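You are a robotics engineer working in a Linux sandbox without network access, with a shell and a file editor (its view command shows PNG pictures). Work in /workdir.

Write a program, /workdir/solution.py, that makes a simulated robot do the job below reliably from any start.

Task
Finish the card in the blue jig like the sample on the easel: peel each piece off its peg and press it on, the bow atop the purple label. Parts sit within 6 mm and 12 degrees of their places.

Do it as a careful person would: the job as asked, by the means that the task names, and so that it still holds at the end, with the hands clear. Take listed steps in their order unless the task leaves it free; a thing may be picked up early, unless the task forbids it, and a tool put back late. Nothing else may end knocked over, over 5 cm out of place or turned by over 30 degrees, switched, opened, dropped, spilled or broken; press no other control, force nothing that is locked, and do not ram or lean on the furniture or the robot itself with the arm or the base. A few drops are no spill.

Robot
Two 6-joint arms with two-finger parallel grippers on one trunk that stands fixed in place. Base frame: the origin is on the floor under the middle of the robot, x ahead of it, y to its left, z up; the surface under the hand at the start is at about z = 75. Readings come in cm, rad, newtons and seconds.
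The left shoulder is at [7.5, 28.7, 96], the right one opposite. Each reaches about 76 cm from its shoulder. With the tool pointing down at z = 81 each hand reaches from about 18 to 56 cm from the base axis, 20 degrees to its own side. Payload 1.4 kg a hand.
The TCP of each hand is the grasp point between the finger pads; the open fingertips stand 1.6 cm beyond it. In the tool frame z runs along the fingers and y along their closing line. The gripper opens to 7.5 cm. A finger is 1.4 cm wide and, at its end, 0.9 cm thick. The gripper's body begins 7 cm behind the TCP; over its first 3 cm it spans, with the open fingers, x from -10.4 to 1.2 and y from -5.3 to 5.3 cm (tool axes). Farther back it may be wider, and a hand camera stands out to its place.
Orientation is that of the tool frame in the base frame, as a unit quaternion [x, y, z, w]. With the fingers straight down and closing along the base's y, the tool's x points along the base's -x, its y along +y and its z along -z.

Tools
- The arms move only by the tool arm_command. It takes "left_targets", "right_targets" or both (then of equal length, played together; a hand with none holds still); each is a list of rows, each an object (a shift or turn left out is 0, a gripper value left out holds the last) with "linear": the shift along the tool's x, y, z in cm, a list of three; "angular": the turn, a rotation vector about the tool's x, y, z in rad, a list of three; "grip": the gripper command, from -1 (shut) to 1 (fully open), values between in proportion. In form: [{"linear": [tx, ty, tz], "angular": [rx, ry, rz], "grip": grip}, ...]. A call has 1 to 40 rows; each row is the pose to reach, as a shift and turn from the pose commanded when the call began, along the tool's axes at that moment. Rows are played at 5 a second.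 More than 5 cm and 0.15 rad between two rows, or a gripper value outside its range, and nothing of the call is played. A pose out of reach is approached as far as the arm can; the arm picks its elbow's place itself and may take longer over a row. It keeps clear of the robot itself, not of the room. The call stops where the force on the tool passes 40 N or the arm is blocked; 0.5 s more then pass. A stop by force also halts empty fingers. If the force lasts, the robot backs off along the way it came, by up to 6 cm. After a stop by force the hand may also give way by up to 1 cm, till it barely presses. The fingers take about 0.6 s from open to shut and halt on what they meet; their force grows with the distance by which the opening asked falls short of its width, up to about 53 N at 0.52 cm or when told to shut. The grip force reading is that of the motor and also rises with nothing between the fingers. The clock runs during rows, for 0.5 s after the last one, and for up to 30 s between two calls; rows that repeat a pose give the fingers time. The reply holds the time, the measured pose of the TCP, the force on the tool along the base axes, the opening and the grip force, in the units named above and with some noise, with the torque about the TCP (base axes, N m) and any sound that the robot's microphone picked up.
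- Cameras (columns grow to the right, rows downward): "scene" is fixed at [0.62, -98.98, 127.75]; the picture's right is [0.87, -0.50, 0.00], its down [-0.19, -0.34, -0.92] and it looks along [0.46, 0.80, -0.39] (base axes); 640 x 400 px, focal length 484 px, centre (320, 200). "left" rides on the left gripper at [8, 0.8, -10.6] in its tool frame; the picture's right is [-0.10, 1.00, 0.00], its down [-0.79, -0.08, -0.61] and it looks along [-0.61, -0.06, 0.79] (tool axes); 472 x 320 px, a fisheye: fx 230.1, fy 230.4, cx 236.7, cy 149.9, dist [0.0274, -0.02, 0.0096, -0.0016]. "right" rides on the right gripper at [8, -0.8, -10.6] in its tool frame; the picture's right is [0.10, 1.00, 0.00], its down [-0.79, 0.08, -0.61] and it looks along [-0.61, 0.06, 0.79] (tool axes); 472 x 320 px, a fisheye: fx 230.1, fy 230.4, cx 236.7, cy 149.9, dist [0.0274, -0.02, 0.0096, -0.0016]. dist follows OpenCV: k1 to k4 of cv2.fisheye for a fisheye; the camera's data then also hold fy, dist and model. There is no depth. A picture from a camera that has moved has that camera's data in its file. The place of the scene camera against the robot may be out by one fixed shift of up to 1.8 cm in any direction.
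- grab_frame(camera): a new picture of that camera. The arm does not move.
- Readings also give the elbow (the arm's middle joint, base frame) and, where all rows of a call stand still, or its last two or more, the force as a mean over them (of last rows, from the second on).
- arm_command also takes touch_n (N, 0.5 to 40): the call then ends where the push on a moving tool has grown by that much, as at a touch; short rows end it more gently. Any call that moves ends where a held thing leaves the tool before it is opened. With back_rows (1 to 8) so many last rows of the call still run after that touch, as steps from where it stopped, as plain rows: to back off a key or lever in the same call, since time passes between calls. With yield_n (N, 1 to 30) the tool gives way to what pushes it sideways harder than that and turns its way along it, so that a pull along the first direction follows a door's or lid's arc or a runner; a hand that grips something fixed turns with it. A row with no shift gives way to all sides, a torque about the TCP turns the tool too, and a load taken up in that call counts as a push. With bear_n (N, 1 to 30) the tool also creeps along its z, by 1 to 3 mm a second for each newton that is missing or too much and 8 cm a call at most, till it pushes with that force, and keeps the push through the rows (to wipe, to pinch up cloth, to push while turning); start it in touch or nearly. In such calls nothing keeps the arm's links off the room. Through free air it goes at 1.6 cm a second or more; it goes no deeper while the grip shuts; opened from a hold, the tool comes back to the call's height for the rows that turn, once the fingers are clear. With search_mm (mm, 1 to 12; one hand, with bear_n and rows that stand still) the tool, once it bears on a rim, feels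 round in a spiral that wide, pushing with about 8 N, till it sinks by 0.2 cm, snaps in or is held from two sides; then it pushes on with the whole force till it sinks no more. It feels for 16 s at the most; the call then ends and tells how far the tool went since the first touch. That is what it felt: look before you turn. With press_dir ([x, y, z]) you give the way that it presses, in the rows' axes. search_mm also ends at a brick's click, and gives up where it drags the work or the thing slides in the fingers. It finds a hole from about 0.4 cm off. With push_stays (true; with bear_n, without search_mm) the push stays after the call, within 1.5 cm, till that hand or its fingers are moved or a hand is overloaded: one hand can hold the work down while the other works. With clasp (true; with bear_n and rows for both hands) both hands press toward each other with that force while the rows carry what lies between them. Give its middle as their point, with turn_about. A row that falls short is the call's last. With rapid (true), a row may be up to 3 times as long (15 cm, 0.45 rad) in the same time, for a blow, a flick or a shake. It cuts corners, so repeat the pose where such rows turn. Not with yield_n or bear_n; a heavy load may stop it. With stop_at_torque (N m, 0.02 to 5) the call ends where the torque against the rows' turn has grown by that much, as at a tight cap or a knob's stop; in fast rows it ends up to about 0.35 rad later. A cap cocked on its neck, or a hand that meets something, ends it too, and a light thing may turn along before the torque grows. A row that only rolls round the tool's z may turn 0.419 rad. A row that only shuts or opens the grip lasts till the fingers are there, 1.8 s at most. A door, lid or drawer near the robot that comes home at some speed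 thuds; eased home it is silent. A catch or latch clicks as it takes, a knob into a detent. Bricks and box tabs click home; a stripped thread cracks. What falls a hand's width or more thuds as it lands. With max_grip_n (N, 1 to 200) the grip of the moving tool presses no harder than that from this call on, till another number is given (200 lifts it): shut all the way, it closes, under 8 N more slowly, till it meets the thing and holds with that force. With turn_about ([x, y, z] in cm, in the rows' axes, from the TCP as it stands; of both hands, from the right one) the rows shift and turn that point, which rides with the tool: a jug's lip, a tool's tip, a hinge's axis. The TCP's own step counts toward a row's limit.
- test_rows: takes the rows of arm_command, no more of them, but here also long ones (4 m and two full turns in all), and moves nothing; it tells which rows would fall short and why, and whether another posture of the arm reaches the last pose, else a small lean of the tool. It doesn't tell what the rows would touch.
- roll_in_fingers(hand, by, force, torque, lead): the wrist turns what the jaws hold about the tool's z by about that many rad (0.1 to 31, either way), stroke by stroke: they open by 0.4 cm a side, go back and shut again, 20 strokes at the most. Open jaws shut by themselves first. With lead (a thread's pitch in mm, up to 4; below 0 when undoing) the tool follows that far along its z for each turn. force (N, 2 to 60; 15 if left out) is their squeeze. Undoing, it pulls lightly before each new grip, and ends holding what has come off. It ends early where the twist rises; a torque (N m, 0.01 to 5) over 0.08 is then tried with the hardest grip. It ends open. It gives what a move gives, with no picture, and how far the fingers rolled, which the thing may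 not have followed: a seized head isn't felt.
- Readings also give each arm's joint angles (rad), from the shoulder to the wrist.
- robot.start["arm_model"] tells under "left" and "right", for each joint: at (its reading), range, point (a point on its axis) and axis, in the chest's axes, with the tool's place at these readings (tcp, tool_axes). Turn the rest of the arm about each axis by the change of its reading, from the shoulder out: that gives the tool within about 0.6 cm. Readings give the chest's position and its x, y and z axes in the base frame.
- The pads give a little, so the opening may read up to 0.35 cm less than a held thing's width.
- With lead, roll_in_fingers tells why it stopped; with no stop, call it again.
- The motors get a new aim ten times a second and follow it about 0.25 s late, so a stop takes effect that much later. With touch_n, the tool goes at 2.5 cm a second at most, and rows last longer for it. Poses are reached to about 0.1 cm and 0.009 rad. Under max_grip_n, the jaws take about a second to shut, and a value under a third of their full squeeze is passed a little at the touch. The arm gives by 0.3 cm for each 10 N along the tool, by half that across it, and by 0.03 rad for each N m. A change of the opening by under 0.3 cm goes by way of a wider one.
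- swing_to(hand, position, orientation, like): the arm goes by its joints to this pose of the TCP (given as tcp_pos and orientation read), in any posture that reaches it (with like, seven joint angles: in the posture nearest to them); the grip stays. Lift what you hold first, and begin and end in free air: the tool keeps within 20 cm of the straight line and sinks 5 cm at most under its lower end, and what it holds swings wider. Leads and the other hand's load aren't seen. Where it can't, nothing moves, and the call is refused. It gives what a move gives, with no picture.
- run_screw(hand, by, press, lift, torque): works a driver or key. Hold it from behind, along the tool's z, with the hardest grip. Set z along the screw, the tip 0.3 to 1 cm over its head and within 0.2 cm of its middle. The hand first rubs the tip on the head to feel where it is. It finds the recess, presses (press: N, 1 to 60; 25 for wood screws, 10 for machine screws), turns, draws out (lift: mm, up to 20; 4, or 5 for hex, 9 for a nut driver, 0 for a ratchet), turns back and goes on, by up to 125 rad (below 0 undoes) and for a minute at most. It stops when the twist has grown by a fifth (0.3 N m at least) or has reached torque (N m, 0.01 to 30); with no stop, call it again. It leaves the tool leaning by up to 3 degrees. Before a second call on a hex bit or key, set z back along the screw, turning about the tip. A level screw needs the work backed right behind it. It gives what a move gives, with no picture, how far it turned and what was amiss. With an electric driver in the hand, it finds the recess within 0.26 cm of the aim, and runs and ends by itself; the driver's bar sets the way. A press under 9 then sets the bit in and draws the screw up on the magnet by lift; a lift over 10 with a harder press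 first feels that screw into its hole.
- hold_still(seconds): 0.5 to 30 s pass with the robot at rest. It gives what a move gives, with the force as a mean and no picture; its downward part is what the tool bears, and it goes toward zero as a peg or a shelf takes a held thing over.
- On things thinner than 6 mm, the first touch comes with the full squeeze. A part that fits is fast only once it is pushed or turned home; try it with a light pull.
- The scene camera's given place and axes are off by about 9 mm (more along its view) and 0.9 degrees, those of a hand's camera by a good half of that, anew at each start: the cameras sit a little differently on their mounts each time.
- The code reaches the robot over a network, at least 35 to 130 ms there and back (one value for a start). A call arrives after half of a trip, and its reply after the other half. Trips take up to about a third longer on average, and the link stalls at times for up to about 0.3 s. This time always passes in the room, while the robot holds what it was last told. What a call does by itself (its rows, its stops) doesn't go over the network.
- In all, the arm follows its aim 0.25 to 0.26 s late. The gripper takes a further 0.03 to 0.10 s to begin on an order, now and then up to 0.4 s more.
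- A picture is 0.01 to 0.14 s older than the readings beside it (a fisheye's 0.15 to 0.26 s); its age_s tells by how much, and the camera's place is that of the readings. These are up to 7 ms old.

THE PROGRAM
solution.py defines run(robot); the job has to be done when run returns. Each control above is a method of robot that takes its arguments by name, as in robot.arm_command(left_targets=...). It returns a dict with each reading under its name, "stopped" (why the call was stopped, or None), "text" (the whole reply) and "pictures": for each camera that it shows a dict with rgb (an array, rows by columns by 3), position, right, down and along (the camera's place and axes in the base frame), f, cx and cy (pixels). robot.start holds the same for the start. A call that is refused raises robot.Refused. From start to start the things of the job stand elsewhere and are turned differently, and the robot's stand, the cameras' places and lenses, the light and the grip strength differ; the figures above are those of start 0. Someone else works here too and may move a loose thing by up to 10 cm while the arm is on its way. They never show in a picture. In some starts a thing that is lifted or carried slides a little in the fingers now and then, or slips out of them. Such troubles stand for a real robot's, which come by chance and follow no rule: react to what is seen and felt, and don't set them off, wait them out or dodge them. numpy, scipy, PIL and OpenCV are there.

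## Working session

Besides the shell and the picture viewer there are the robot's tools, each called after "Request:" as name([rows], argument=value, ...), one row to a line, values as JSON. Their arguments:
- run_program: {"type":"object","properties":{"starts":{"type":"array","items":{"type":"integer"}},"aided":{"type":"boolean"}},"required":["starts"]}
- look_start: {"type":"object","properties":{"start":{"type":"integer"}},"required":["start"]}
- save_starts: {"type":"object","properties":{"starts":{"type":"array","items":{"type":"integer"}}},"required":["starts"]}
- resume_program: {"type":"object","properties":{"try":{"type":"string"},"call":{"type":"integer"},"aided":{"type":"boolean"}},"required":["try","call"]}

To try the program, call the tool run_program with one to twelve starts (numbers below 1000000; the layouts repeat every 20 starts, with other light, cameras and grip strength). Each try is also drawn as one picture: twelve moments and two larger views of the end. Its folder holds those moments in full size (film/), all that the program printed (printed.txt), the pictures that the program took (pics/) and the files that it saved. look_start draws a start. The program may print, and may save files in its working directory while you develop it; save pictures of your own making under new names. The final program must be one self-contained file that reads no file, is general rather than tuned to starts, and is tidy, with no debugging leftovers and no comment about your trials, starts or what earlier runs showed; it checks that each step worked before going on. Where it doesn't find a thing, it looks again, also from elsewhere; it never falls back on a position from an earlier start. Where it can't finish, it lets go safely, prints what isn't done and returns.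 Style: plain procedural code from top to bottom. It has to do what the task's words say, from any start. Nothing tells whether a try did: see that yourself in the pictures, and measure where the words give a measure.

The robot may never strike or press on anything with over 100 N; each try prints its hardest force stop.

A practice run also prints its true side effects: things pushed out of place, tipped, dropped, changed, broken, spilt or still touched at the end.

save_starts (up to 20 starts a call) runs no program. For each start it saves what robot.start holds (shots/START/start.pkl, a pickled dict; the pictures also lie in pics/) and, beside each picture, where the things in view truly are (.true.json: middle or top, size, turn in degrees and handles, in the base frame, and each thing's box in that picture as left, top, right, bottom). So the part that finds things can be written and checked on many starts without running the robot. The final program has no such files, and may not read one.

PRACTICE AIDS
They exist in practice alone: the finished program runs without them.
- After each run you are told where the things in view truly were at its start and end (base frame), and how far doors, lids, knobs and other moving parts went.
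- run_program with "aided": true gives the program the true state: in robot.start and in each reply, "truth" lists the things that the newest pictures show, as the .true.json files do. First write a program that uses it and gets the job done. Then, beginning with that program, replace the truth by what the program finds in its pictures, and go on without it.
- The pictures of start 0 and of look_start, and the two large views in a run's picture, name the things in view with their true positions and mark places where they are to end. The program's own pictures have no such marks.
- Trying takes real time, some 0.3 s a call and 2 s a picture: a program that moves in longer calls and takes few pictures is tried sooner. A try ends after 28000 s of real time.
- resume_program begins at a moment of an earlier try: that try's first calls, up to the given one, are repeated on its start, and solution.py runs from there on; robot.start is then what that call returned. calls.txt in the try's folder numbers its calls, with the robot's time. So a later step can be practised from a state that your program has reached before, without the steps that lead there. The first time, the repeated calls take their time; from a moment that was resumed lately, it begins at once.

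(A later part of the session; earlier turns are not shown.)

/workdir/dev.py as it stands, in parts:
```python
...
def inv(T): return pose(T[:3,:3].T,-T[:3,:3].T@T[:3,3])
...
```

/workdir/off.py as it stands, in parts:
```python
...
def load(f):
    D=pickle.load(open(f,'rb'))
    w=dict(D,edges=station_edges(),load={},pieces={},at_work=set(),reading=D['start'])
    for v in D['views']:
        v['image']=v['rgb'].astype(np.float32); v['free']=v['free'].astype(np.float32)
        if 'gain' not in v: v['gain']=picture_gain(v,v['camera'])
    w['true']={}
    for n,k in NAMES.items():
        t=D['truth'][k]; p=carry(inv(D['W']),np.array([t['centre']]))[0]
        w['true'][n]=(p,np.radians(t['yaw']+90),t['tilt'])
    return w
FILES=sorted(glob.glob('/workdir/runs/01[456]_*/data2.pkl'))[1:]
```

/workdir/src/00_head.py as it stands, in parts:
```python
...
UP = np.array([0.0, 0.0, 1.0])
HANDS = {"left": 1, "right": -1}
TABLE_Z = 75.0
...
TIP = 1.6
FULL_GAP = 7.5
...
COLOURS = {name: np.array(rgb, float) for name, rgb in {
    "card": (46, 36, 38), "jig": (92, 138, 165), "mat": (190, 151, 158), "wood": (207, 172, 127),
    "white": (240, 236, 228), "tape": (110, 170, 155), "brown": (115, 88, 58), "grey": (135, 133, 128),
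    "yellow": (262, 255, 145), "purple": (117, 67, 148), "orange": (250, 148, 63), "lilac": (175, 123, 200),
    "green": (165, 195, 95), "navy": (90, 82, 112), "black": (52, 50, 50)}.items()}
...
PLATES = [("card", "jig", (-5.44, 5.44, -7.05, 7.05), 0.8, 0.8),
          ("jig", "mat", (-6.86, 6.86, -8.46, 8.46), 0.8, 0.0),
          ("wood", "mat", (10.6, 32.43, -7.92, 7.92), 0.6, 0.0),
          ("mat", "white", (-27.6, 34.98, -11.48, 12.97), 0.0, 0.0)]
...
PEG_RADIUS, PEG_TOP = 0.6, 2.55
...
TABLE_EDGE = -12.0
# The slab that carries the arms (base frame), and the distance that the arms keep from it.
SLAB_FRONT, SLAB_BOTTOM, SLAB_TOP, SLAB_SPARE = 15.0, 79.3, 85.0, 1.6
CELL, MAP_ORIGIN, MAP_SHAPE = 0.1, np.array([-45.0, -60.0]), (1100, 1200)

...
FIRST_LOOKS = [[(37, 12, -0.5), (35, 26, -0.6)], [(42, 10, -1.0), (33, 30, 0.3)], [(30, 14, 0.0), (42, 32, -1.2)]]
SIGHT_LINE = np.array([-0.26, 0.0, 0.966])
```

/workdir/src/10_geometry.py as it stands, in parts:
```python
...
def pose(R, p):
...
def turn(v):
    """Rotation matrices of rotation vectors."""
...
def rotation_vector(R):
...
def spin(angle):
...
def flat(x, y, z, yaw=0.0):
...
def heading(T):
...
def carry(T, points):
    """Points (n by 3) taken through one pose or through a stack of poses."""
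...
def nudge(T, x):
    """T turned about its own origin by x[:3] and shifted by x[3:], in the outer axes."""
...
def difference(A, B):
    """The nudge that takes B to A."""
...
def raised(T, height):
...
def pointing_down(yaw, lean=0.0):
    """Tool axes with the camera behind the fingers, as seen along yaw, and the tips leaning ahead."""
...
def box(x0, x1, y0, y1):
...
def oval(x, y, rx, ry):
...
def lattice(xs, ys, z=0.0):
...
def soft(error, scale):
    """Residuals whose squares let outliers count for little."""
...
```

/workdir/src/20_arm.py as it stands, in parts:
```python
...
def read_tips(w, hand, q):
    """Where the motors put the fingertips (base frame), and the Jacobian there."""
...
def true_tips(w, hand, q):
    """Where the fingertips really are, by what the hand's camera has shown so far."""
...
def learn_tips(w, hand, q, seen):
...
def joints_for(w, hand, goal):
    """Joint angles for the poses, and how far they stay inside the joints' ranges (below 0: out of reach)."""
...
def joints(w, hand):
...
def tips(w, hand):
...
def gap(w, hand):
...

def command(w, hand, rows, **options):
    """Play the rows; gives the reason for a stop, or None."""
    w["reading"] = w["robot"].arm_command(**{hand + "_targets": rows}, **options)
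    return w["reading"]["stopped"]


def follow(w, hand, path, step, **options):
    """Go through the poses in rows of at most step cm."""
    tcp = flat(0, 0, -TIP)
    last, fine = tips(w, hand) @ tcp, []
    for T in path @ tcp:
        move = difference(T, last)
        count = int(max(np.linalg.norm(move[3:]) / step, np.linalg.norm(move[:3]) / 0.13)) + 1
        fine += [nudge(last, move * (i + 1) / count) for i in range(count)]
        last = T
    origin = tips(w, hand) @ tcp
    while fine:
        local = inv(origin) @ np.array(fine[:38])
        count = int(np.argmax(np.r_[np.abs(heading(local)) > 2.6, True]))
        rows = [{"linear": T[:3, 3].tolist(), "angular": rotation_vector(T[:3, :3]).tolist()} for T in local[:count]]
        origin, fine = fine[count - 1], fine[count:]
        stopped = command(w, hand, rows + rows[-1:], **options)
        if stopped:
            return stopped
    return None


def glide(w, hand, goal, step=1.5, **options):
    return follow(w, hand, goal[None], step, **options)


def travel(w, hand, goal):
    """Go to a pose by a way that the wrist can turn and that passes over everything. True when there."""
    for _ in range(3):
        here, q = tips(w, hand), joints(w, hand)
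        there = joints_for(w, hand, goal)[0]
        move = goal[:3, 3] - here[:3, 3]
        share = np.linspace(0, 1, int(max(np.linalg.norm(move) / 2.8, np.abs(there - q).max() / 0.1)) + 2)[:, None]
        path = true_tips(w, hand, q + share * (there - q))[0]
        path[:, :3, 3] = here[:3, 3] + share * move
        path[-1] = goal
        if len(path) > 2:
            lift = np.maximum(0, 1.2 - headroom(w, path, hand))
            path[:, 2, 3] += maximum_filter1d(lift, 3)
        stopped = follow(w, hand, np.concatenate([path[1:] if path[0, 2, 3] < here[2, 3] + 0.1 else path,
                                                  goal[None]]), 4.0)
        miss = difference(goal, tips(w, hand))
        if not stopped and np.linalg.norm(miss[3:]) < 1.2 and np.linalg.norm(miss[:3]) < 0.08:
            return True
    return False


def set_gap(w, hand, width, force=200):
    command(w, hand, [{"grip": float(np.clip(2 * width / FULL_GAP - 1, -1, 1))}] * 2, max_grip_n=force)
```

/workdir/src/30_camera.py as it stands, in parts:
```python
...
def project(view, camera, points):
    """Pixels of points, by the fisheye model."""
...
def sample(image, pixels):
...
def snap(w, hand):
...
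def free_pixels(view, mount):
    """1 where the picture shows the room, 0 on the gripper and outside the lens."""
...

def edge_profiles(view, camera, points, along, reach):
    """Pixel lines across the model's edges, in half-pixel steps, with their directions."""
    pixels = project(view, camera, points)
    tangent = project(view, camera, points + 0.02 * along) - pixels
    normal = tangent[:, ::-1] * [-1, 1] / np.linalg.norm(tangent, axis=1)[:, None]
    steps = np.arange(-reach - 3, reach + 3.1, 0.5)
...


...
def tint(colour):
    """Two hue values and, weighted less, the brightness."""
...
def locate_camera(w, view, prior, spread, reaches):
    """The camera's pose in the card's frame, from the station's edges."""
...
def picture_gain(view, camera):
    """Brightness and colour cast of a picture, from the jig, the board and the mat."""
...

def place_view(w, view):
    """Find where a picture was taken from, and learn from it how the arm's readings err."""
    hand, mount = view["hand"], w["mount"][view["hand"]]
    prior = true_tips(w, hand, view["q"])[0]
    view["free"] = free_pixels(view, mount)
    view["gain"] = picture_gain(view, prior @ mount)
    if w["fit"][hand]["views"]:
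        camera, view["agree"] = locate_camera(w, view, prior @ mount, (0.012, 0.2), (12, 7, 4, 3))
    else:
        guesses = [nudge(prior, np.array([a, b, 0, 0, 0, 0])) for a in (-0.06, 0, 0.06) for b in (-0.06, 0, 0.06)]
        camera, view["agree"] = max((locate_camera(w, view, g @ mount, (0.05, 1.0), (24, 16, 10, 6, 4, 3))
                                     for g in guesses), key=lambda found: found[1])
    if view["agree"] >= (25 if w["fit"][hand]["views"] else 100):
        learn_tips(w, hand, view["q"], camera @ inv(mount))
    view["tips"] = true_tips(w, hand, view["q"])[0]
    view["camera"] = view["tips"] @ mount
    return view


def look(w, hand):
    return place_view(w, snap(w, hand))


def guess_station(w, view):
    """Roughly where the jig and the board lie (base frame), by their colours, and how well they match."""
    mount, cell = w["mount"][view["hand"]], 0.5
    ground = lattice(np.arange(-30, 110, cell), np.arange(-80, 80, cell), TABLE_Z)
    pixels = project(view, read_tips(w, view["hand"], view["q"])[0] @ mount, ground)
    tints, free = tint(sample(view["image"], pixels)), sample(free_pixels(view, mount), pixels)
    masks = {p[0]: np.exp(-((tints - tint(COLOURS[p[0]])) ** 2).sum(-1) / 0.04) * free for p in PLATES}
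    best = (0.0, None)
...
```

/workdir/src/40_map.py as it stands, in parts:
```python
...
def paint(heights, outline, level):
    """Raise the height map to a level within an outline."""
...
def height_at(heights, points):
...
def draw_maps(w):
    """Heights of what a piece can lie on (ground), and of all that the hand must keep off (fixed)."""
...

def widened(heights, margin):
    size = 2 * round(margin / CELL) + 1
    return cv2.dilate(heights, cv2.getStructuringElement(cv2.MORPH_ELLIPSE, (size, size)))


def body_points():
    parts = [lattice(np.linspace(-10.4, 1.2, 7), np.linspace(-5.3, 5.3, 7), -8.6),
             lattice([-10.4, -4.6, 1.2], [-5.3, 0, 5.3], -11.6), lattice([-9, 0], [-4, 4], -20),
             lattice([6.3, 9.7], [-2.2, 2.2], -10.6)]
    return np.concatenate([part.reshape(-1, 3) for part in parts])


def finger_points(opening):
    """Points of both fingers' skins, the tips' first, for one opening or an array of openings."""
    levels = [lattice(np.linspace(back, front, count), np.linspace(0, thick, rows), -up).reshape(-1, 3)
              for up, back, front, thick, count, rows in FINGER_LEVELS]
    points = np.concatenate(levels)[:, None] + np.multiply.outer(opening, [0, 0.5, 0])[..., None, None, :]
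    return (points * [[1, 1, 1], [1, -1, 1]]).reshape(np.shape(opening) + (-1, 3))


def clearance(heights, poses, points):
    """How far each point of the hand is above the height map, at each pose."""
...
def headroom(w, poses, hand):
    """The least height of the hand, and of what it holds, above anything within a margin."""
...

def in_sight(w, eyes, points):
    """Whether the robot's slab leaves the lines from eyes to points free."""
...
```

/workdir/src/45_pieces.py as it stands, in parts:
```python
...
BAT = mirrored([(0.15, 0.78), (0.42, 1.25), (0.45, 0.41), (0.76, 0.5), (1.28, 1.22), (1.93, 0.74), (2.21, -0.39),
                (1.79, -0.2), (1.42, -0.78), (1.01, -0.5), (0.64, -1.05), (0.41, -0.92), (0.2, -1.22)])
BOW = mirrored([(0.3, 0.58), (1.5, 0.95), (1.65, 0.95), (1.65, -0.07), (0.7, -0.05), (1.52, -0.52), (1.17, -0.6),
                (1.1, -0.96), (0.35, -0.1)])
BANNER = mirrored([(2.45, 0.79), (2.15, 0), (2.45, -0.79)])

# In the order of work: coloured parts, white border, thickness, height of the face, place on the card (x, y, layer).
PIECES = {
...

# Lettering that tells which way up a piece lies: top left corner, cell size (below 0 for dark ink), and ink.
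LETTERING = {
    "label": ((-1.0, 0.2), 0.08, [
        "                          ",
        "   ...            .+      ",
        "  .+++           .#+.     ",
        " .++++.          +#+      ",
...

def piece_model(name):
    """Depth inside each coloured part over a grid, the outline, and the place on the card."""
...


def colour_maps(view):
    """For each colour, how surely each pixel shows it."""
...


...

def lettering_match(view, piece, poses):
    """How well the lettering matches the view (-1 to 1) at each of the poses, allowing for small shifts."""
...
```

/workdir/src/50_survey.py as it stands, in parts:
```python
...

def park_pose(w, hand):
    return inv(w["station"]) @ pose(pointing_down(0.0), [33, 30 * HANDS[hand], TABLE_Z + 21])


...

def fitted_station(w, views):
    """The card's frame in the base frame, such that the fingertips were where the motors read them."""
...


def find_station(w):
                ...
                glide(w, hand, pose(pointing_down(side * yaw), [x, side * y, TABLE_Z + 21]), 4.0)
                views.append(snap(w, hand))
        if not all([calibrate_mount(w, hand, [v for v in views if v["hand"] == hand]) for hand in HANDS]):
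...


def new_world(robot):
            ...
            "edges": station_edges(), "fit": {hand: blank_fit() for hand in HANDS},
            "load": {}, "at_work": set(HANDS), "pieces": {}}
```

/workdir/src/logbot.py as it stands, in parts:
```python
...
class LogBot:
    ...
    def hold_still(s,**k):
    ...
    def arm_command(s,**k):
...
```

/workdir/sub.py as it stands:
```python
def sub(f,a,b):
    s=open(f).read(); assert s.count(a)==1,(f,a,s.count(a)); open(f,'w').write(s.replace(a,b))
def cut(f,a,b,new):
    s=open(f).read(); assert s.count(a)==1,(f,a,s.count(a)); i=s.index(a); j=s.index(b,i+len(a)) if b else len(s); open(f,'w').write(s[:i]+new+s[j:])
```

```bash
cd /workdir && python - <<'E'
from sub import *
f='src/00_head.py'
cut(f,'# The slab that carries','CELL, MAP','''# The slab that carries the arms (base frame), and the distance from it that the arms keep with these parts of the hand.
SLAB_FRONT, SLAB_BOTTOM, SLAB_TOP, SLAB_SPARE = 15.0, 79.8, 85.0, 1.6
SHELL = [((-9.4, 0.7, -6.1, 6.1), (5.0, 6.2, 7.4, 8.7)), ((-7.4, 0.9, -3.1, 3.1), (10, 12, 14, 16, 19, 22)),
         ((7.7, 9.4, -1.6, 1.6), (12.6, 14, 15.5))]
''')
sub(f,'SIGHT_LINE = np.array([-0.26, 0.0, 0.966])','''SURVEY = [(20, 9), (33, -6), (4, -4), (33, 9), (20, -6), (8, 8), (42, 0), (25, 18), (10, 17), (-4, 10), (42, 14)]
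LEANS = np.radians([-30, -15, 0, 15, 30])
GRIP_N, PRESS_N = 18, 15''')
f='src/20_arm.py'
cut(f,'def command(','def glide','''def command(w, hand, rows, **options):
    """Play the rows; gives the reason for a stop, or None."""
    w["reading"] = reply = w["robot"].arm_command(**{hand + "_targets": rows}, **options)
    return reply["stopped"] or ("out of reach" if "out of reach" in reply["text"] else None)


def rest(w, hand):
    """Wait until the arm stands still."""
    for _ in range(6):
        before = joints(w, hand)
        w["reading"] = w["robot"].hold_still(seconds=0.5)
        if np.abs(joints(w, hand) - before).max() < 0.005:
            return


def follow(w, hand, path, step, **options):
    """Go through the poses in rows of at most step cm."""
    q = np.concatenate([[joints(w, hand)], joints_for(w, hand, path)[0]])
    read, fine = read_tips(w, hand, q)[0] @ flat(0, 0, -TIP), []
    for last, T in zip(read, read[1:]):
        move = difference(T, last)
        count = int(max(np.linalg.norm(move[3:]) / step, np.linalg.norm(move[:3]) / 0.13)) + 1
        fine += [nudge(last, move * (i + 1) / count) for i in range(count)]
    origin = read[0]
    while fine:
        local = inv(origin) @ np.array(fine[:38])
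        count = int(np.argmax(np.r_[np.abs(heading(local)) > 2.6, True]))
        rows = [{"linear": T[:3, 3].tolist(), "angular": rotation_vector(T[:3, :3]).tolist()} for T in local[:count]]
        origin, fine = fine[count - 1], fine[count:]
        stopped = command(w, hand, rows + rows[-1:], **options)
        if stopped:
            return stopped
    return None


''')
cut(f,'def travel(','def set_gap','''def is_at(w, hand, goal, distance, angle):
    miss = difference(goal, tips(w, hand))
    return np.linalg.norm(miss[3:]) < distance and np.linalg.norm(miss[:3]) < angle


def settle(w, hand, goal):
    """Close in on a pose nearby, against the joints' friction. True when there."""
    for _ in range(4):
        if is_at(w, hand, goal, 0.12, 0.025) or glide(w, hand, goal, 0.8):
            break
    return is_at(w, hand, goal, 0.35, 0.06)


def travel(w, hand, goal):
    """Go to a pose by a way that the wrist can turn and that passes over everything. True when there."""
    for attempt in range(3):
        here, q = tips(w, hand), joints(w, hand)
        there = joints_for(w, hand, goal)[0]
        move = goal[:3, 3] - here[:3, 3]
        share = np.linspace(0, 1, int(max(np.linalg.norm(move) / 2.5, np.abs(there - q).max() / 0.1)) + 2)[:, None]
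        path = true_tips(w, hand, q + share * (there - q))[0]
        path[:, :3, 3] = here[:3, 3] + share * move
        path[-1] = goal
        if len(path) > 2:
            path[:, 2, 3] += maximum_filter1d(np.maximum(0, 1.2 - headroom(w, path, hand)), 3)
            path = off_slab(w, hand, path, 0.7 + attempt)
            path[:, 2, 3] += maximum_filter1d(np.maximum(0, 1.2 - headroom(w, path, hand)), 3)
        stopped = follow(w, hand, np.concatenate([path, goal[None]]), 3.0 if hand in w["load"] else 4.0)
        if not stopped and is_at(w, hand, goal, 1.0, 0.08):
            return True
        if hand in w["load"] and not holds(w, hand):
            break
    return False


def holds(w, hand):
    return gap(w, hand) > 0.6


''')
f='src/40_map.py'
cut(f,'def widened','def body_points','''def widened(heights, margin):
    size = 2 * round(margin / CELL) + 1
    return cv2.dilate(heights, cv2.getStructuringElement(cv2.MORPH_ELLIPSE, (size, size)))


def obstacles(w, but=None):
    """Heights of the station and of the pieces that lie about, but for one."""
    heights = w["fixed"].copy()
    for piece in w["pieces"].values():
        if piece is not but and piece["pose"] is not None:
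            outline = carry(piece["pose"], piece["outline"])
            paint(heights, outline, outline[:, 2].max() + piece["thick"] - piece["face"])
    return heights


def redraw(w):
    w["wide"] = widened(obstacles(w), 0.8)


''')
cut(f,'def in_sight',None,'''def slab_push(w, hand, q, spare=0.0):
    """How far ahead the hand must go from these joint angles to keep off the slab (below 0: it is clear)."""
    shell = [np.c_[box(*bounds), np.full(4, -up)] for bounds, levels in SHELL for up in levels]
    points = carry(read_tips(w, hand, q)[0], np.concatenate([finger_points(5.0), *shell]))
    apart = np.maximum(points[..., 2] - SLAB_TOP, SLAB_BOTTOM - points[..., 2]).clip(0)
    reach = (SLAB_SPARE + spare) ** 2 - apart ** 2
    return np.where(reach > 0, SLAB_FRONT + np.sqrt(np.abs(reach)) - points[..., 0], -9).max(-1)


def off_slab(w, hand, path, spare=0.0):
    """The poses, moved ahead as far as the slab asks."""
    push = maximum_filter1d(slab_push(w, hand, joints_for(w, hand, path)[0], spare).clip(0), 3)
    return pose(np.eye(3), push[:, None] * w["station"][0, :3]) @ path


def above(w, hand, goal, height):
    return off_slab(w, hand, raised(goal, height)[None])[0]


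def effort(w, hand, poses):
    """How awkward the poses are for an arm; inf where it cannot take them."""
    q, room = joints_for(w, hand, poses)
    push, across = slab_push(w, hand, q), -HANDS[hand] * (w["station"] @ poses)[..., 1, 3]
    cost = 10 * np.maximum(0, 0.2 - room) + 1.5 * np.maximum(0, push + 1) + 0.2 * np.maximum(0, across - 8)
    cost += 3 * np.maximum(0, 1.0 - q[..., 3]) + 0.15 * np.abs(q[..., 6])
    return np.where((room < 0) | (push > 0) | (clearance(w["wide"], poses, body_points()).min(-1) < 0.4), np.inf, cost)


def in_sight(w, eyes, points):
    """Whether the robot's slab leaves the lines from eyes to points free."""
    eyes, points = (p @ w["station"][:3, :3].T + w["station"][:3, 3] for p in (eyes, points))
    share = np.clip((eyes[..., 2] - SLAB_TOP) / (eyes[..., 2] - points[..., 2]), 0, 1)
    return eyes[..., 0] + share * (points[..., 0] - eyes[..., 0]) > SLAB_FRONT + 0.5
''')
f='src/30_camera.py'
sub(f,'''def edge_profiles(''','''def table_pixels(w, view):
    """1 where the picture shows the table, 0 on the gripper, the slab and the floor."""
    rows, columns = np.indices(view["free"].shape)
    x, y = (columns - view["cx"]) / view["f"], (rows - view["cy"]) / view["fy"]
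    radius = np.hypot(x, y) + 1e-9
    angle = radius / np.polyval([*view["dist"][::-1], 1], radius ** 2)
    rays = np.dstack([x * np.sin(angle) / radius, y * np.sin(angle) / radius, np.cos(angle)]) @ view["camera"][:3, :3].T
    eye = view["camera"][:3, 3]
    points = eye - rays * eye[2] / np.minimum(rays[..., 2:], -0.01)
    return view["free"] * (points[..., 1] > TABLE_EDGE) * in_sight(w, eye, points)


def edge_profiles(''')
cut(f,'def place_view','def guess_station','''def place_view(w, view):
    """Find where a picture was taken from, and learn from it how the arm's readings err."""
    hand, mount = view["hand"], w["mount"][view["hand"]]
    prior = true_tips(w, hand, view["q"])[0]
    view["free"] = free_pixels(view, mount)
    view["gain"] = picture_gain(view, prior @ mount)
    edges = w["edges"][:, :3]
    shown = (sample(view["free"], project(view, prior @ mount, edges[None]))[0] > 0.99)
    enough = max(25, 0.4 * (shown & in_sight(w, (prior @ mount)[:3, 3], edges)).sum())
    camera, view["agree"] = locate_camera(w, view, prior @ mount, (0.012, 0.2), (12, 7, 4, 3))
    if view["agree"] < enough or not w["fit"][hand]["views"]:
        guesses = [nudge(prior, np.array([a, b, 0, 0, 0, 0])) for a in (-0.06, 0, 0.06) for b in (-0.06, 0, 0.06)]
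        camera, view["agree"] = max((locate_camera(w, view, g @ mount, (0.05, 1.0), (24, 16, 10, 6, 4, 3))
                                     for g in guesses), key=lambda found: found[1])
        enough = max(enough, 100)
    view["located"], view["enough"] = view["agree"] >= enough, enough
    if view["located"]:
        learn_tips(w, hand, view["q"], camera @ inv(mount))
    view["tips"] = true_tips(w, hand, view["q"])[0]
    view["camera"] = view["tips"] @ mount
    return view


def look(w, hand):
    rest(w, hand)
    return place_view(w, snap(w, hand))


''')
f='src/50_survey.py'
cut(f,'def park_pose','def fitted_station','''def park(w, hand):
    travel(w, hand, inv(w["station"]) @ pose(pointing_down(0.0), [32, 38 * HANDS[hand], TABLE_Z + 22]))
    w["at_work"].discard(hand)


def take_turn(w, hand):
    """Clear the other hand away before this one works."""
    for other in w["at_work"] - {hand}:
        park(w, other)
    w["at_work"].add(hand)


def look_at(w, point, distance, earlier=()):
    """Look at a point from the best viewpoint of either hand, well aside from earlier views. Gives the view or None."""
    yaw, lean, ahead = (a.ravel() for a in np.meshgrid(np.radians(np.arange(0, 360, 15)), LEANS, [0.26, 0.45]))
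    R = pointing_down(yaw, lean)
    sight = (R @ np.c_[-np.sin(ahead), 0 * ahead, np.cos(ahead)][..., None])[..., 0]
    eye, options = point - distance * sight, []
    cost = 3 * np.maximum(0, np.arccos(-sight[:, 2]) - 0.35) + 3 * ahead + 6 * ~in_sight(w, eye, point - [0, 1.5, 0])
    cost += 20 * ~in_sight(w, eye, point)
    for view in earlier:
        line = point - view["camera"][:3, 3]
        cost += 10 * np.maximum(0, 0.6 - np.arccos(np.clip(sight @ line / np.linalg.norm(line), -1, 1)))
    for hand in HANDS:
        poses = pose(R, eye - R @ w["mount"][hand][:3, 3])
        turning = np.arccos(np.clip(R[:, :, 1] @ tips(w, hand)[:3, 1], -1, 1))
        total = cost + effort(w, hand, poses) + 0.25 * turning + 1.5 * (hand not in w["at_work"])
        total[headroom(w, poses, hand) < 1.2] = np.inf
        options.append((total.min(), hand, poses[total.argmin()]))
    total, hand, goal = min(options, key=lambda option: option[0])
    if total == np.inf:
        return None
    take_turn(w, hand)
    travel(w, hand, goal)
    return look(w, hand)


''')
sub(f,'views.append(snap(w, hand))','rest(w, hand)\n                views.append(snap(w, hand))')
f='src/45_pieces.py'
cut(f,'# In the order of work','# Lettering that','''# In the order of work: coloured parts, white border, thickness, height of the face, and place (x, y, on what).
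PIECES = {
    "pumpkin": ({"orange": oval(0, -1.58, 1.72, 1.14), "lilac": oval(-0.09, 0.29, 1.27, 0.84),
                 "green": oval(0, 1.62, 0.87, 0.64)}, 0.18, 0.4, 0.4, (-2.66, -3.16, [])),
    "banner": ({"orange": BANNER}, 0.03, 0.4, 0.4, (2.04, -4.84, [])),
    "bat": ({"navy": BAT}, 0.17, 0.4, 0.4, (2.04, -1.89, [])),
    "moon": ({"yellow": oval(0, 0, 2.93, 2.93)}, 0.02, 0.4, 0.4, (0.16, 3.19, [])),
    "label": ({"purple": oval(0, 0, 1.78, 1.78)}, 0.02, 0.4, 0.4, (0.56, 2.9, ["moon"])),
    "bow": ({"dark": BOW}, 0.05, 0.8, 0.28, (0.56, 3.83, ["moon", "label"]))}
ROUND = ("moon", "label")

# Where the others can be gripped: the turn of the closing line from the piece's y (degrees), and the offset across it.
GRIPS = {"pumpkin": [(90, -1.4), (0, 0)], "banner": [(0, 0), (0, -1.2), (0, 1.2), (90, 0)],
         "bat": [(90, -0.1), (0, 0)], "bow": [(90, 0.2), (0, 0)]}

''')
cut(f,'def piece_model','def colour_maps','''def grips_of(name, outline):
    """Frames with y along a closing line, and for each the piece's width there and a cost."""
    rim = (outline + np.linspace(0, 1, 40)[:, None, None] * (np.roll(outline, -1, 0) - outline)).reshape(-1, 3)
    ways = [(angle, 0, 0) for angle in range(0, 180, 15)] if name in ROUND else \\
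        [(angle + skew, offset, abs(skew) / 8 + abs(offset) / 3) for angle, offset in GRIPS[name] for skew in (0, -14, 14)]
    grips = []
    for angle, offset, cost in ways:
        frame = flat(0, 0, 0, np.radians(angle))
        local = carry(inv(frame), rim)
        span = local[np.abs(local[:, 0] - offset) < 0.7, 1]
        grips += [(frame @ flat(offset, (span.min() + span.max()) / 2, 0, half), np.ptp(span), cost) for half in (0, np.pi)]
    return [np.array(column) for column in zip(*grips)]


def new_piece(name):
    parts, border, thick, face, (x, y, base) = PIECES[name]
    grid = lattice(*2 * [np.linspace(-3.6, 3.6, 73)])
    depth = {colour: np.array([[cv2.pointPolygonTest(np.float32(outline), (p[0], p[1]), True) for p in row]
                               for row in grid], np.float32) for colour, outline in parts.items()}
    corners = np.concatenate([*parts.values(), [(0.1, 2.75), (1.6, -0.28)] if name == "pumpkin" else [(0, 0)]])
    hull = cv2.convexHull(np.float32(corners[:, None] + oval(0, 0, border, border)).reshape(-1, 2))
    hull = cv2.approxPolyDP(hull, 0.02, True)[:, 0]
    outline = np.c_[hull, np.zeros(len(hull))]
    goal = flat(x, y, PLATES[0][3] + sum(PIECES[below][2] for below in base) + face)
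    return {"name": name, "grid": grid, "depth": depth, "outline": outline, "thick": thick, "face": face, "base": base,
            "grips": grips_of(name, outline), "goal": goal, "pose": None, "pressed": False, "tries": 0, "failed": []}


''')
cut(f,'def colour_maps','def lettering_match','''def colour_maps(w, view):
    """For each colour, how surely each pixel shows it; under "table", which pixels count."""
    if "maps" not in view:
        tints = tint(cv2.GaussianBlur(view["image"], (0, 0), 0.5))
        odds = np.array([np.exp(-((tints - tint(np.minimum(view["gain"] * rgb, 255))) ** 2).sum(-1) / 0.02)
                         for rgb in COLOURS.values()])
        maps = dict(zip(COLOURS, odds / (odds.sum(0) + 1e-3)))
        view["maps"] = dict(maps, dark=maps["black"] + maps["card"], navy=maps["navy"] + 0.7 * maps["black"],
                            table=np.float32(table_pixels(w, view)))
    return view["maps"]


def spot(w, view, piece, middle, reach):
    """The best match of a piece in the view, in a level area round a middle: score (up to 1) and pose."""
    maps = colour_maps(w, view)
    points = lattice(*(np.arange(m - r - 3.6, m + r + 3.7, 0.2) for m, r in zip(middle, reach)), middle[2])
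    pixels = project(view, view["camera"], points)
    shown = sample(maps["table"], pixels)
    planes = {colour: sample(maps[colour], pixels) for colour in piece["depth"]}
    places = points[18:-18, 18:-18]
    allowed = height_at(w["fixed"], places) == height_at(w["ground"], places)
    for other in w["pieces"].values():
        if other is not piece and other["pose"] is not None and other["name"] == "pumpkin":
            allowed &= np.linalg.norm((places - carry(other["pose"], np.array([[0, -1.2, 0]])))[..., :2], axis=-1) > 1.8
    best = (-1.0, None)
    for yaw in [0] if piece["name"] in ROUND else np.arange(0, 360, 12):
        score, turning = 0, cv2.getRotationMatrix2D((36, 36), -yaw, 1)
        for colour, depth in piece["depth"].items():
            depth = cv2.warpAffine(depth, turning, (73, 73), borderValue=-1)[::2, ::2]
            inside, ring = np.float32(depth > 0), np.float32((depth < -0.1) & (depth > -0.7))
            score += cv2.matchTemplate(planes[colour] * shown, inside / inside.sum(), cv2.TM_CCORR)
            score -= cv2.matchTemplate(planes[colour] * (0.8 + 0.7 * shown), ring / ring.sum(), cv2.TM_CCORR)
        _, value, _, (column, row) = cv2.minMaxLoc(score * allowed / len(planes))
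        if value > best[0]:
            best = (value, flat(*places[row, column], np.radians(yaw)))
    return best


def fit_piece(w, views, piece, prior, spread, blurs=(0.3, 0.12)):
    """The pose that lays a piece on its colours in all the views; spread is the prior's, in the piece's axes.

    Also gives, for each view, the share of the piece's rim that is in sight and how well that part matches."""
    x = np.zeros(7)
    for blur in blurs:
        terms, step = [], 1 + (blur > 0.2)
        for view in views:
            maps = colour_maps(w, view)
            sigma = 0.8 * blur * view["f"] / np.linalg.norm(view["camera"][:3, 3] - prior[:3, 3])
            table = cv2.GaussianBlur(maps["table"], (0, 0), sigma)
            for colour, depth in piece["depth"].items():
                rim = np.abs(depth[::step, ::step]) < 2 * blur + 0.1
                points = piece["grid"][::step, ::step][rim]
                seen = cv2.GaussianBlur(maps[colour] * maps["table"], (0, 0), sigma) / (table + 1e-3)
                pixels = project(view, view["camera"], carry(prior @ nudge(np.eye(4), x[:6]), points)[None])
                terms.append((view, seen, points, depth[::step, ::step][rim], sample(table, pixels)[0] > 0.7))

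        def misses(x):
            T = prior @ nudge(np.eye(4), x[:6])
            return [shown * (map_coordinates(seen, project(view, view["camera"], carry(T, points)).T[::-1], order=1)
                             - ndtr((depth + x[6]) / blur)) for view, seen, points, depth, shown in terms]

        x = least_squares(lambda x: np.r_[0.25 * soft(np.concatenate(misses(x)), 0.3), x / [*spread, 0.05]], x,
                          max_nfev=12).x
    sums = np.array([(len(term[4]), term[4].sum(), (miss ** 2).sum()) for term, miss in zip(terms, misses(x))])
    total, shown, wrong = sums.reshape(len(views), -1, 3).sum(1).T
    return prior @ nudge(np.eye(4), x[:6]), shown / total, 1 - (wrong + 1) / (0.4 * shown + 1)


''')
E
cat > src/60_find.py <<'E'


# ---------------------------------------------------------------- finding the pieces

LOOSE = (0.3, 0.3, 0.3, 1.0, 1.0, 1.0)


def upright(views, piece, T):
    """The pose turned so that the piece's lettering reads right."""
    if piece["name"] not in LETTERING:
        return T
    poses = T @ flat(0, 0, 0, np.radians(np.arange(0, 360, 2 if piece["name"] in ROUND else 180)))
    return poses[sum(lettering_match(view, piece, poses) for view in views).argmax()]


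def bedded(w, piece, T):
    """The pose, laid flat if the piece lies on level ground."""
    under = height_at(obstacles(w, piece), carry(T, piece["outline"] * np.linspace(0, 0.85, 6)[:, None, None]))
    level = under.max() + piece["face"]
    if np.mean(under > under.max() - 0.05) > 0.9 and abs(T[2, 3] - level) < 0.3 and T[2, 2] > 0.96:
        return flat(T[0, 3], T[1, 3], level, heading(T))
    return T


def recognise(w, views, piece, areas):
    """The pose of a piece from all the views that show it within the areas (middle, reach), and those views."""
    spots = [(*spot(w, view, piece, *area), view) for view in views for area in areas]
    for score, T, view in sorted(spots, key=lambda found: -found[0])[:3]:
        if score < 0.3:
            break
        T, shown, match = fit_piece(w, [view], piece, T, LOOSE[:5] + (0.3,))
        if shown[0] > 0.5 and match[0] > 0.8:
            T, shown, match = fit_piece(w, views, piece, T, LOOSE)
            good = [v for v, s, m in zip(views, shown, match) if s > 0.5 and m > 0.8]
            if good and len(good) < len(views):
                T = fit_piece(w, good, piece, T, LOOSE)[0]
            if good:
                return bedded(w, piece, upright(good, piece, T)), good
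    return None, []


def find_missing(w, views):
    """Look through the views for the pieces whose places are not known."""
    areas = [((20, 6, 0.7), (32, 19)), ((22, 0, PEG_TOP + 0.4), (9, 6))]
    for piece in w["pieces"].values():
        if piece["pose"] is None:
            piece["pose"] = recognise(w, views, piece, areas)[0]
    redraw(w)
    return all(piece["pose"] is not None for piece in w["pieces"].values())


def search(w):
    """Look over the work area until every piece is found."""
    views = []
    for x, y in SURVEY:
        point = np.array([x, y, 0.0])
        view = look_at(w, point, 24, w["searched"].setdefault((x, y), []))
        if view:
            w["searched"][x, y].append({"camera": view["camera"]})
            views.append(view)
            if find_missing(w, views[-2:]):
                return


def keep_track(w, views, but):
    """Forget the places of pieces that the views show to be gone, and look for them in the same views."""
    for piece in w["pieces"].values():
        if piece is not but and piece["pose"] is not None and not piece["pressed"]:
            T, shown, match = fit_piece(w, views, piece, piece["pose"], LOOSE)
            if (match[shown > 0.5] > 0.8).sum() > 1:
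                piece["pose"] = bedded(w, piece, T)
            elif (shown > 0.8).any() and not (match > 0.7).any():
                piece["pose"] = None
    find_missing(w, views)


def measure(w, piece):
    """Measure a piece from two sides. False if it is not where it was thought to be."""
    point, views = piece["pose"][:3, 3], []
    for _ in range(4):
        view = look_at(w, point, 17.5, views)
        if view is None:
            break
        views.append(view)
        piece["pose"], good = recognise(w, views[-3:], piece, [(point, (3, 3))])
        if len(good) > 1 or (not good and len(views) > 1):
            break
        point = point if piece["pose"] is None else piece["pose"][:3, 3]
    found = bool(views) and piece["pose"] is not None
    if views:
        keep_track(w, views[-2:], piece)
    return found
E
cat > src/70_plan.py <<'E'


# ---------------------------------------------------------------- planning a grasp

def rise(heights, poses, gaps):
    """How far the poses must rise for the fingers to be free at all these gaps."""
    return np.max([-clearance(heights, poses, finger_points(g)).min(-1) for g in gaps], 0).clip(0)


def grasps(piece, at, heights):
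    """The ways to grip a piece at a pose: tool pose, width, opening, whether the tips meet the ground, and cost."""
    frames, widths, costs = piece["grips"]
    tilted = at[2, 2] < 0.995
    index, lean, along, spare = (a.ravel() for a in np.meshgrid(np.arange(len(frames)), LEANS,
                                                                [1, 0] if tilted else [1], [1.3, 0.7]))
    frames, width = at @ frames[index], widths[index]
    slope = np.arcsin(frames[:, 2, 1])
    R = spin(np.arctan2(-frames[:, 0, 1], frames[:, 1, 1])) @ turn(np.outer(slope * along, [1, 0, 0])) @ pointing_down(0, lean)
    corner = 0.45 * np.clip(lean / 0.35, -1, 1)
    underside = frames[:, :3, 3] - piece["face"] * at[:3, 2]
    poses = pose(R, underside - corner[:, None] * R[:, :, 0] - 0.2 * UP)
    skewed = width / 2 * np.abs(np.sin(slope)) * (1 - along)
    poses[:, 2, 3] -= skewed
    opening = np.minimum(width + spare, FULL_GAP)
    lift = rise(heights, poses, [opening, width])
    poses[:, 2, 3] += lift
    bite = piece["thick"] + 0.2 - np.maximum(0, lift - 0.2 * np.abs(np.sin(lean)))
    cost = costs[index] + 3 * np.abs(lean) + 1.0 * (spare < 1) + 12 * np.maximum(0, 0.4 - bite) + 3 * skewed + 2 * np.abs(slope)
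    keep = bite > 0.24
    return {"pose": poses[keep], "width": width[keep], "opening": opening[keep], "grounded": lift[keep] > 0.03,
            "cost": cost[keep]}


def releases(w, hand, held, width, places, heights):
    """For each hold (the piece in the tool's axes) and each place: the tool's pose, the fall left, and the cost."""
    poses = places @ inv(held)[:, None]
    width = np.broadcast_to(width[:, None], poses.shape[:2])
    fall = rise(heights, poses, [width, width + 0.7])
    poses[..., 2, 3] += fall
    return poses, fall, effort(w, hand, poses) + 4 * fall + 20 * np.maximum(0, fall - 0.6)


def goals(piece):
    return piece["goal"] @ flat(0, 0, 0, np.radians(np.arange(0, 360, 20 if piece["name"] == "moon" else 360)))


def direct_ways(w, piece, ways, heights):
    """For each hand, the cost of taking the piece to its goal in each of the grasps."""
    held = inv(ways["pose"]) @ ways["at"]
    return {hand: releases(w, hand, held, ways["width"], goals(piece), heights)[2].min(1) for hand in HANDS}


def waiting_places(w, piece, heights):
    """Free, level places beside the card where a piece can be gripped anew, and the cost of going on from each."""
    radius = np.linalg.norm(piece["outline"], axis=1).max() + 1.5
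    points = lattice(np.arange(9, 42.0), np.arange(-8, 19.0)).reshape(-1, 3)
    around = height_at(heights, points[:, None] + np.concatenate([np.c_[oval(0, 0, r, r), np.zeros(48)]
                                                                  for r in np.linspace(0, radius, 8)]))
    points[:, 2] = around.max(1) + piece["face"]
    points = points[(np.ptp(around, axis=1) < 0.05) & (around.max(1) < 0.7)]
    spots = []
    for point in points[np.argsort(np.linalg.norm(carry(w["station"], points)[:, :2] - [36, 0], axis=1))]:
        if len(spots) < 8 and all(np.linalg.norm(point - other) > 5 for other in spots):
            spots.append(point)
    places = np.array([flat(*point, yaw) for point in spots for yaw in np.radians(np.arange(0, 360, 30))]).reshape(-1, 4, 4)
    level = flat(0, 0, piece["face"])
    ways = grasps(piece, level, np.zeros(MAP_SHAPE))
    held, onward = inv(ways["pose"]) @ level, 14 + 0.1 * places[:, 0, 3]
    for hand in HANDS:
        cost = ways["cost"] + releases(w, hand, held, ways["width"], goals(piece), heights)[2].min(1)
        for i in np.argsort(cost)[:8]:
            if cost[i] < 14:
                onward = np.minimum(onward, cost[i] + effort(w, hand, places @ inv(held[i])))
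    return places, onward


def best_delivery(w, piece, options, heights, ready):
    """Among options (hand, holds, widths, costs), the cheapest way to the goal or else to a waiting place."""
    best = {"cost": np.inf}
    for final in (True, False) if ready else (False,):
        if best["cost"] < 7:
            break
        places, onward = (goals(piece), 0) if final else waiting_places(w, piece, heights)
        for hand, held, width, cost in options:
            order = np.argsort(cost)[:1500 // max(1, len(places))]
            order = order[cost[order] < np.inf]
            if len(order) and len(places):
                poses, fall, total = releases(w, hand, held[order], width[order], places, heights)
                total += cost[order, None] + onward + (0 if final else 4)
                total[fall > (0.75 if final else 1.5)] = np.inf
                i, j = np.unravel_index(total.argmin(), total.shape)
                if total[i, j] < best["cost"]:
                    best = {"cost": total[i, j], "hand": hand, "index": order[i], "place": places[j], "final": final,
                            "fall": fall[i, j]}
    return best if best["cost"] < np.inf else None


def choose_grasp(w, piece, ready):
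    """The hand and the grasp that bring a piece nearest to its goal, or None."""
    heights = widened(obstacles(w, piece), 0.15)
    ways = grasps(piece, piece["pose"], heights)
    if not len(ways["cost"]):
        return None
    options = []
    for hand in HANDS:
        cost = ways["cost"] + effort(w, hand, ways["pose"])
        for failed_hand, failed in piece["failed"]:
            miss = difference(ways["pose"], failed)
            alike = (np.linalg.norm(miss[:, :3], axis=1) < 0.4) & (np.linalg.norm(miss[:, 3:], axis=1) < 1.5)
            cost += 3 * alike * (hand == failed_hand)
        options.append((hand, inv(ways["pose"]) @ piece["pose"], ways["width"], cost))
    best = best_delivery(w, piece, options, heights, ready)
    return best and dict(best, **{key: values[best["index"]] for key, values in ways.items() if key != "cost"})
E
python - <<'E'
from sub import *
cut('src/70_plan.py','def direct_ways','def waiting_places','')
sub('src/50_survey.py','"pieces": {}}','"searched": {}, "pieces": {name: new_piece(name) for name in PIECES}}')
sub('off.py',"pieces={},","pieces={n:new_piece(n) for n in PIECES},")
E
cat > /tmp/e.py <<'E'
exec(open('/workdir/off.py').read())
for f in FILES[:-1]:
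    w=load(f); draw_maps(w); t0=time.time()
    S=[v for v in w['views'] if v['tag']=='survey']
    find_missing(w,S); print(f[18:25],w['station'][:2,3],'%.1f'%(time.time()-t0))
    for n,P in w['pieces'].items():
        t0=time.time(); t=w['true'][n]
        if P['pose'] is None: print('  ',n,'missing'); continue
        g=choose_grasp(w,P,not P['base']); T=P['pose']
        print('  ',n.ljust(8),T[:3,3]-t[0],'tilt %2d/%2d'%(t[2],np.degrees(np.arccos(min(1,T[2,2])))),'yaw %4d'%np.degrees((heading(T)-t[1]+np.pi)%(2*np.pi)-np.pi),g and '%s cost %.1f final %d fall %.2f w %.1f/%.1f gr %d lean %d'%(g['hand'],g['cost'],g['final'],g['fall'],g['width'],g['opening'],g['grounded'],np.degrees(np.arcsin(-g['pose'][2,0]))),'%.1f'%(time.time()-t0))
E
python /tmp/e.py
```

```text
start17 [27.62 11.44] 13.1
   pumpkin  [-0.09  0.01  0.21] tilt 14/12 yaw    0 left cost 2.8 final 1 fall 0.02 w 3.8/4.5 gr 1 lean -14 0.2
   banner   [-0.35 -0.07  0.2 ] tilt  0/ 0 yaw    0 right cost 0.6 final 1 fall 0.00 w 5.0/6.3 gr 1 lean 0 0.4
   bat      [-0.2  -0.11  0.2 ] tilt  0/ 0 yaw    0 right cost 0.7 final 1 fall 0.00 w 4.8/6.1 gr 1 lean 0 0.3
   moon     [-0.24 -0.09  0.2 ] tilt  0/ 0 yaw -110 right cost 0.9 final 1 fall 0.00 w 5.9/7.2 gr 1 lean 0 0.9
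   label    [-0.28 -0.08  0.1 ] tilt 12/12 yaw    0 None 1.7
   bow missing
start0/ [26.76 16.38] 10.0
   pumpkin  [-0.37 -0.    0.2 ] tilt  0/ 0 yaw    0 left cost 5.0 final 1 fall 0.00 w 3.8/4.5 gr 1 lean -14 0.2
   banner   [-0.18 -0.08  0.2 ] tilt  0/ 0 yaw   -1 left cost 1.3 final 1 fall 0.00 w 5.0/6.3 gr 1 lean -15 0.3
   bat      [-0.22 -0.01  0.2 ] tilt  0/ 0 yaw    0 right cost 2.2 final 1 fall 0.00 w 2.8/4.1 gr 1 lean 0 0.2
   moon     [-0.26 -0.15  0.22] tilt  0/ 1 yaw   43 left cost 2.0 final 1 fall 0.05 w 5.9/7.2 gr 1 lean 14 0.6
   label    [-0.16 -0.1   0.2 ] tilt  0/ 0 yaw    0 left cost 4.2 final 0 fall 0.00 w 3.6/4.9 gr 1 lean 0 1.9
   bow      [-0.22 -0.14 -0.12] tilt  0/ 0 yaw    0 left cost 5.2 final 0 fall 0.00 w 3.4/4.7 gr 1 lean -14 1.7
start12 [41.41 16.12] 9.6
   pumpkin  [-0.36  0.04  0.2 ] tilt  0/ 0 yaw    0 right cost 6.9 final 1 fall 0.00 w 3.9/5.2 gr 1 lean 29 0.1
   banner   [-0.05  0.06  0.17] tilt 24/24 yaw    0 left cost 3.3 final 1 fall 0.01 w 1.6/2.3 gr 1 lean 13 0.2
   bat      [-0.2 -0.1  0.2] tilt  0/ 0 yaw    0 right cost 3.7 final 1 fall 0.00 w 2.8/4.1 gr 1 lean 29 0.2
   moon     [-0.17  0.08  0.19] tilt 10/10 yaw -103 left cost 0.8 final 1 fall 0.13 w 5.9/7.2 gr 1 lean 0 0.9
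   label    [-0.16 -0.08  0.2 ] tilt  0/ 0 yaw    0 right cost 8.8 final 0 fall 0.00 w 3.6/4.9 gr 1 lean 29 1.7
   bow      [-0.21  0.05 -0.12] tilt  0/ 0 yaw    0 right cost 4.5 final 0 fall 0.00 w 3.4/4.7 gr 1 lean 0 1.5
start19 [26.59 10.99] 11.5
   pumpkin  [-0.27 -0.1   0.2 ] tilt  0/ 0 yaw    0 right cost 2.0 final 1 fall 0.00 w 3.8/5.1 gr 1 lean 0 0.2
   banner   [-0.22 -0.05  0.19] tilt 25/28 yaw    0 left cost 7.9 final 0 fall 0.13 w 5.0/6.3 gr 1 lean 14 2.6
   bat      [-0.22  0.03  0.14] tilt  9/ 8 yaw    0 left cost 10.0 final 0 fall 0.30 w 2.8/4.1 gr 0 lean -14 1.3
   moon     [-0.14  0.01  0.2 ] tilt  1/ 0 yaw  116 left cost 0.0 final 1 fall 0.00 w 5.9/7.2 gr 1 lean 0 0.8
   label    [-0.37  0.04  0.2 ] tilt  0/ 0 yaw    0 right cost 7.8 final 0 fall 0.00 w 3.6/4.9 gr 1 lean -29 1.2
   bow      [-0.21 -0.14 -0.15] tilt 31/31 yaw    0 left cost 4.6 final 0 fall 0.07 w 2.0/3.3 gr 1 lean 0 2.1
start2/ [36.32 25.8 ] 11.7
   pumpkin  [-0.26 -0.04  0.2 ] tilt  0/ 0 yaw    0 left cost 0.9 final 1 fall 0.00 w 5.8/7.1 gr 1 lean 0 0.2
   banner   [-0.34  0.06  0.2 ] tilt  0/ 0 yaw    0 left cost 0.4 final 1 fall 0.00 w 5.0/6.3 gr 1 lean 0 0.3
   bat      [-0.13  0.06  0.16] tilt 15/18 yaw    0 left cost 2.4 final 1 fall 0.02 w 4.8/6.1 gr 1 lean 0 0.2
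   moon     [-0.1  -0.05  0.04] tilt  0/ 0 yaw    0 left cost 0.2 final 1 fall 0.03 w 5.9/7.2 gr 1 lean 0 0.6
   label    [-0.3   0.05  0.08] tilt 15/19 yaw    0 left cost 5.3 final 0 fall 0.17 w 3.6/4.9 gr 1 lean 0 1.8
   bow      [-0.19 -0.   -0.12] tilt  0/ 0 yaw    0 left cost 4.4 final 0 fall 0.00 w 2.0/3.3 gr 1 lean 0 1.3
start3/ [31.65 15.86] 10.6
   pumpkin  [-0.28  0.03  0.13] tilt 13/13 yaw    0 right cost 10.4 final 0 fall 0.14 w 5.7/7.0 gr 1 lean 0 1.6
   banner   [-0.21 -0.01  0.2 ] tilt  0/ 0 yaw    0 left cost 1.9 final 1 fall 0.40 w 5.0/6.3 gr 1 lean 0 0.3
   bat      [-0.11 -0.07  0.1 ] tilt 16/17 yaw    0 left cost 1.4 final 1 fall 0.18 w 2.8/4.1 gr 1 lean 0 0.2
   moon     [-0.22 -0.09  0.21] tilt  9/ 8 yaw  -34 left cost 1.2 final 1 fall 0.05 w 5.9/7.2 gr 1 lean 14 0.7
   label    [-0.09  0.11  0.2 ] tilt  0/ 0 yaw    0 left cost 4.4 final 0 fall 0.00 w 3.6/4.9 gr 1 lean 0 2.2
   bow      [-0.22  0.04 -0.14] tilt  0/11 yaw    0 left cost 5.5 final 0 fall 0.19 w 3.4/4.7 gr 1 lean 0 2.0
start5/ [41.22  5.74] 11.1
   pumpkin  [-0.27 -0.11  0.2 ] tilt  0/ 0 yaw    0 right cost 1.4 final 1 fall 0.00 w 5.8/7.1 gr 1 lean 14 0.1
   banner   [-0.2  -0.05  0.2 ] tilt  1/ 0 yaw    1 left cost 0.2 final 1 fall 0.00 w 1.6/2.9 gr 1 lean 0 0.3
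   bat      [-0.24  0.12 -0.1 ] tilt 12/ 0 yaw    0 right cost 1.8 final 1 fall 0.09 w 4.8/6.1 gr 1 lean 14 0.1
   moon     [-0.22 -0.07 -0.1 ] tilt  6/ 0 yaw -114 right cost 1.3 final 1 fall 0.00 w 5.9/7.2 gr 1 lean 14 0.3
   label    [-0.2   0.01  0.2 ] tilt  0/ 0 yaw   -1 right cost 4.9 final 0 fall 0.00 w 3.6/4.9 gr 1 lean 0 2.1
   bow      [-0.36 -0.04 -0.15] tilt  0/10 yaw    1 right cost 6.1 final 0 fall 0.00 w 2.0/3.3 gr 1 lean 0 1.4
start7/ [31.58 20.73] 11.4
   pumpkin  [-0.24 -0.03  0.14] tilt  7/ 7 yaw    0 left cost 1.9 final 1 fall 0.00 w 3.8/5.1 gr 1 lean 0 0.2
   banner   [-0.13  0.13  0.13] tilt 22/30 yaw    0 left cost 4.7 final 1 fall 0.00 w 5.2/6.5 gr 1 lean 29 0.2
   bat      [-0.17 -0.    0.2 ] tilt  0/ 0 yaw    0 left cost 0.1 final 1 fall 0.00 w 4.8/6.1 gr 1 lean 0 0.2
   moon     [-0.12 -0.03  0.13] tilt 15/17 yaw  145 left cost 1.1 final 1 fall 0.02 w 5.9/7.2 gr 1 lean -14 0.9
   label    [-0.29 -0.11  0.2 ] tilt  0/ 0 yaw    0 right cost 4.3 final 0 fall 0.00 w 3.6/4.9 gr 1 lean 0 2.1
   bow      [-0.2   0.08 -0.18] tilt  0/18 yaw    0 right cost 6.5 final 0 fall 0.00 w 3.5/4.8 gr 1 lean 0 1.5
start9/ [31.45 11.22] 15.2
   pumpkin  [-0.37 -0.09  0.2 ] tilt  0/ 0 yaw    0 right cost 1.9 final 1 fall 0.00 w 3.8/5.1 gr 1 lean 0 0.2
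   banner   [-0.27  0.09  0.14] tilt  0/ 2 yaw    0 right cost 1.3 final 1 fall 0.07 w 5.0/6.3 gr 1 lean 0 0.2
   bat      [-0.29  0.04  0.23] tilt  0/ 6 yaw    0 right cost 3.4 final 1 fall 0.04 w 4.8/6.1 gr 1 lean 0 0.2
   moon     [-0.15 -0.04  0.14] tilt  0/ 3 yaw   -2 left cost 1.0 final 1 fall 0.21 w 5.9/7.2 gr 0 lean 0 0.9
   label    [-0.13 -0.08  0.2 ] tilt  0/ 0 yaw    0 left cost 4.4 final 0 fall 0.00 w 3.6/4.9 gr 1 lean 0 1.8
   bow      [-0.24 -0.15 -0.12] tilt  0/ 0 yaw   -1 right cost 4.5 final 0 fall 0.00 w 3.4/4.7 gr 1 lean 0 1.7
start16 [46.71 15.38] 16.2
   pumpkin  [-0.09 -0.1   0.2 ] tilt  0/ 0 yaw    0 left cost 0.9 final 1 fall 0.00 w 3.8/5.1 gr 1 lean 0 0.3
   banner   [-0.35 -0.09  0.17] tilt  0/ 3 yaw    0 right cost 4.0 final 1 fall 0.00 w 1.6/2.9 gr 1 lean 29 0.3
   bat      [-0.35  0.09  0.2 ] tilt  0/ 0 yaw    0 right cost 5.6 final 1 fall 0.00 w 4.6/5.9 gr 1 lean 29 0.2
   moon     [-0.25 -0.12  0.2 ] tilt  0/ 0 yaw -173 right cost 6.9 final 0 fall 0.00 w 5.9/7.2 gr 1 lean 29 3.4
   label    [-0.15  0.03  0.16] tilt  0/ 3 yaw    0 left cost 5.1 final 0 fall 0.01 w 3.6/4.9 gr 1 lean 0 1.6
   bow      [-0.27  0.08 -0.12] tilt  0/ 0 yaw    0 left cost 4.9 final 0 fall 0.00 w 2.0/3.3 gr 1 lean 0 1.5
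```

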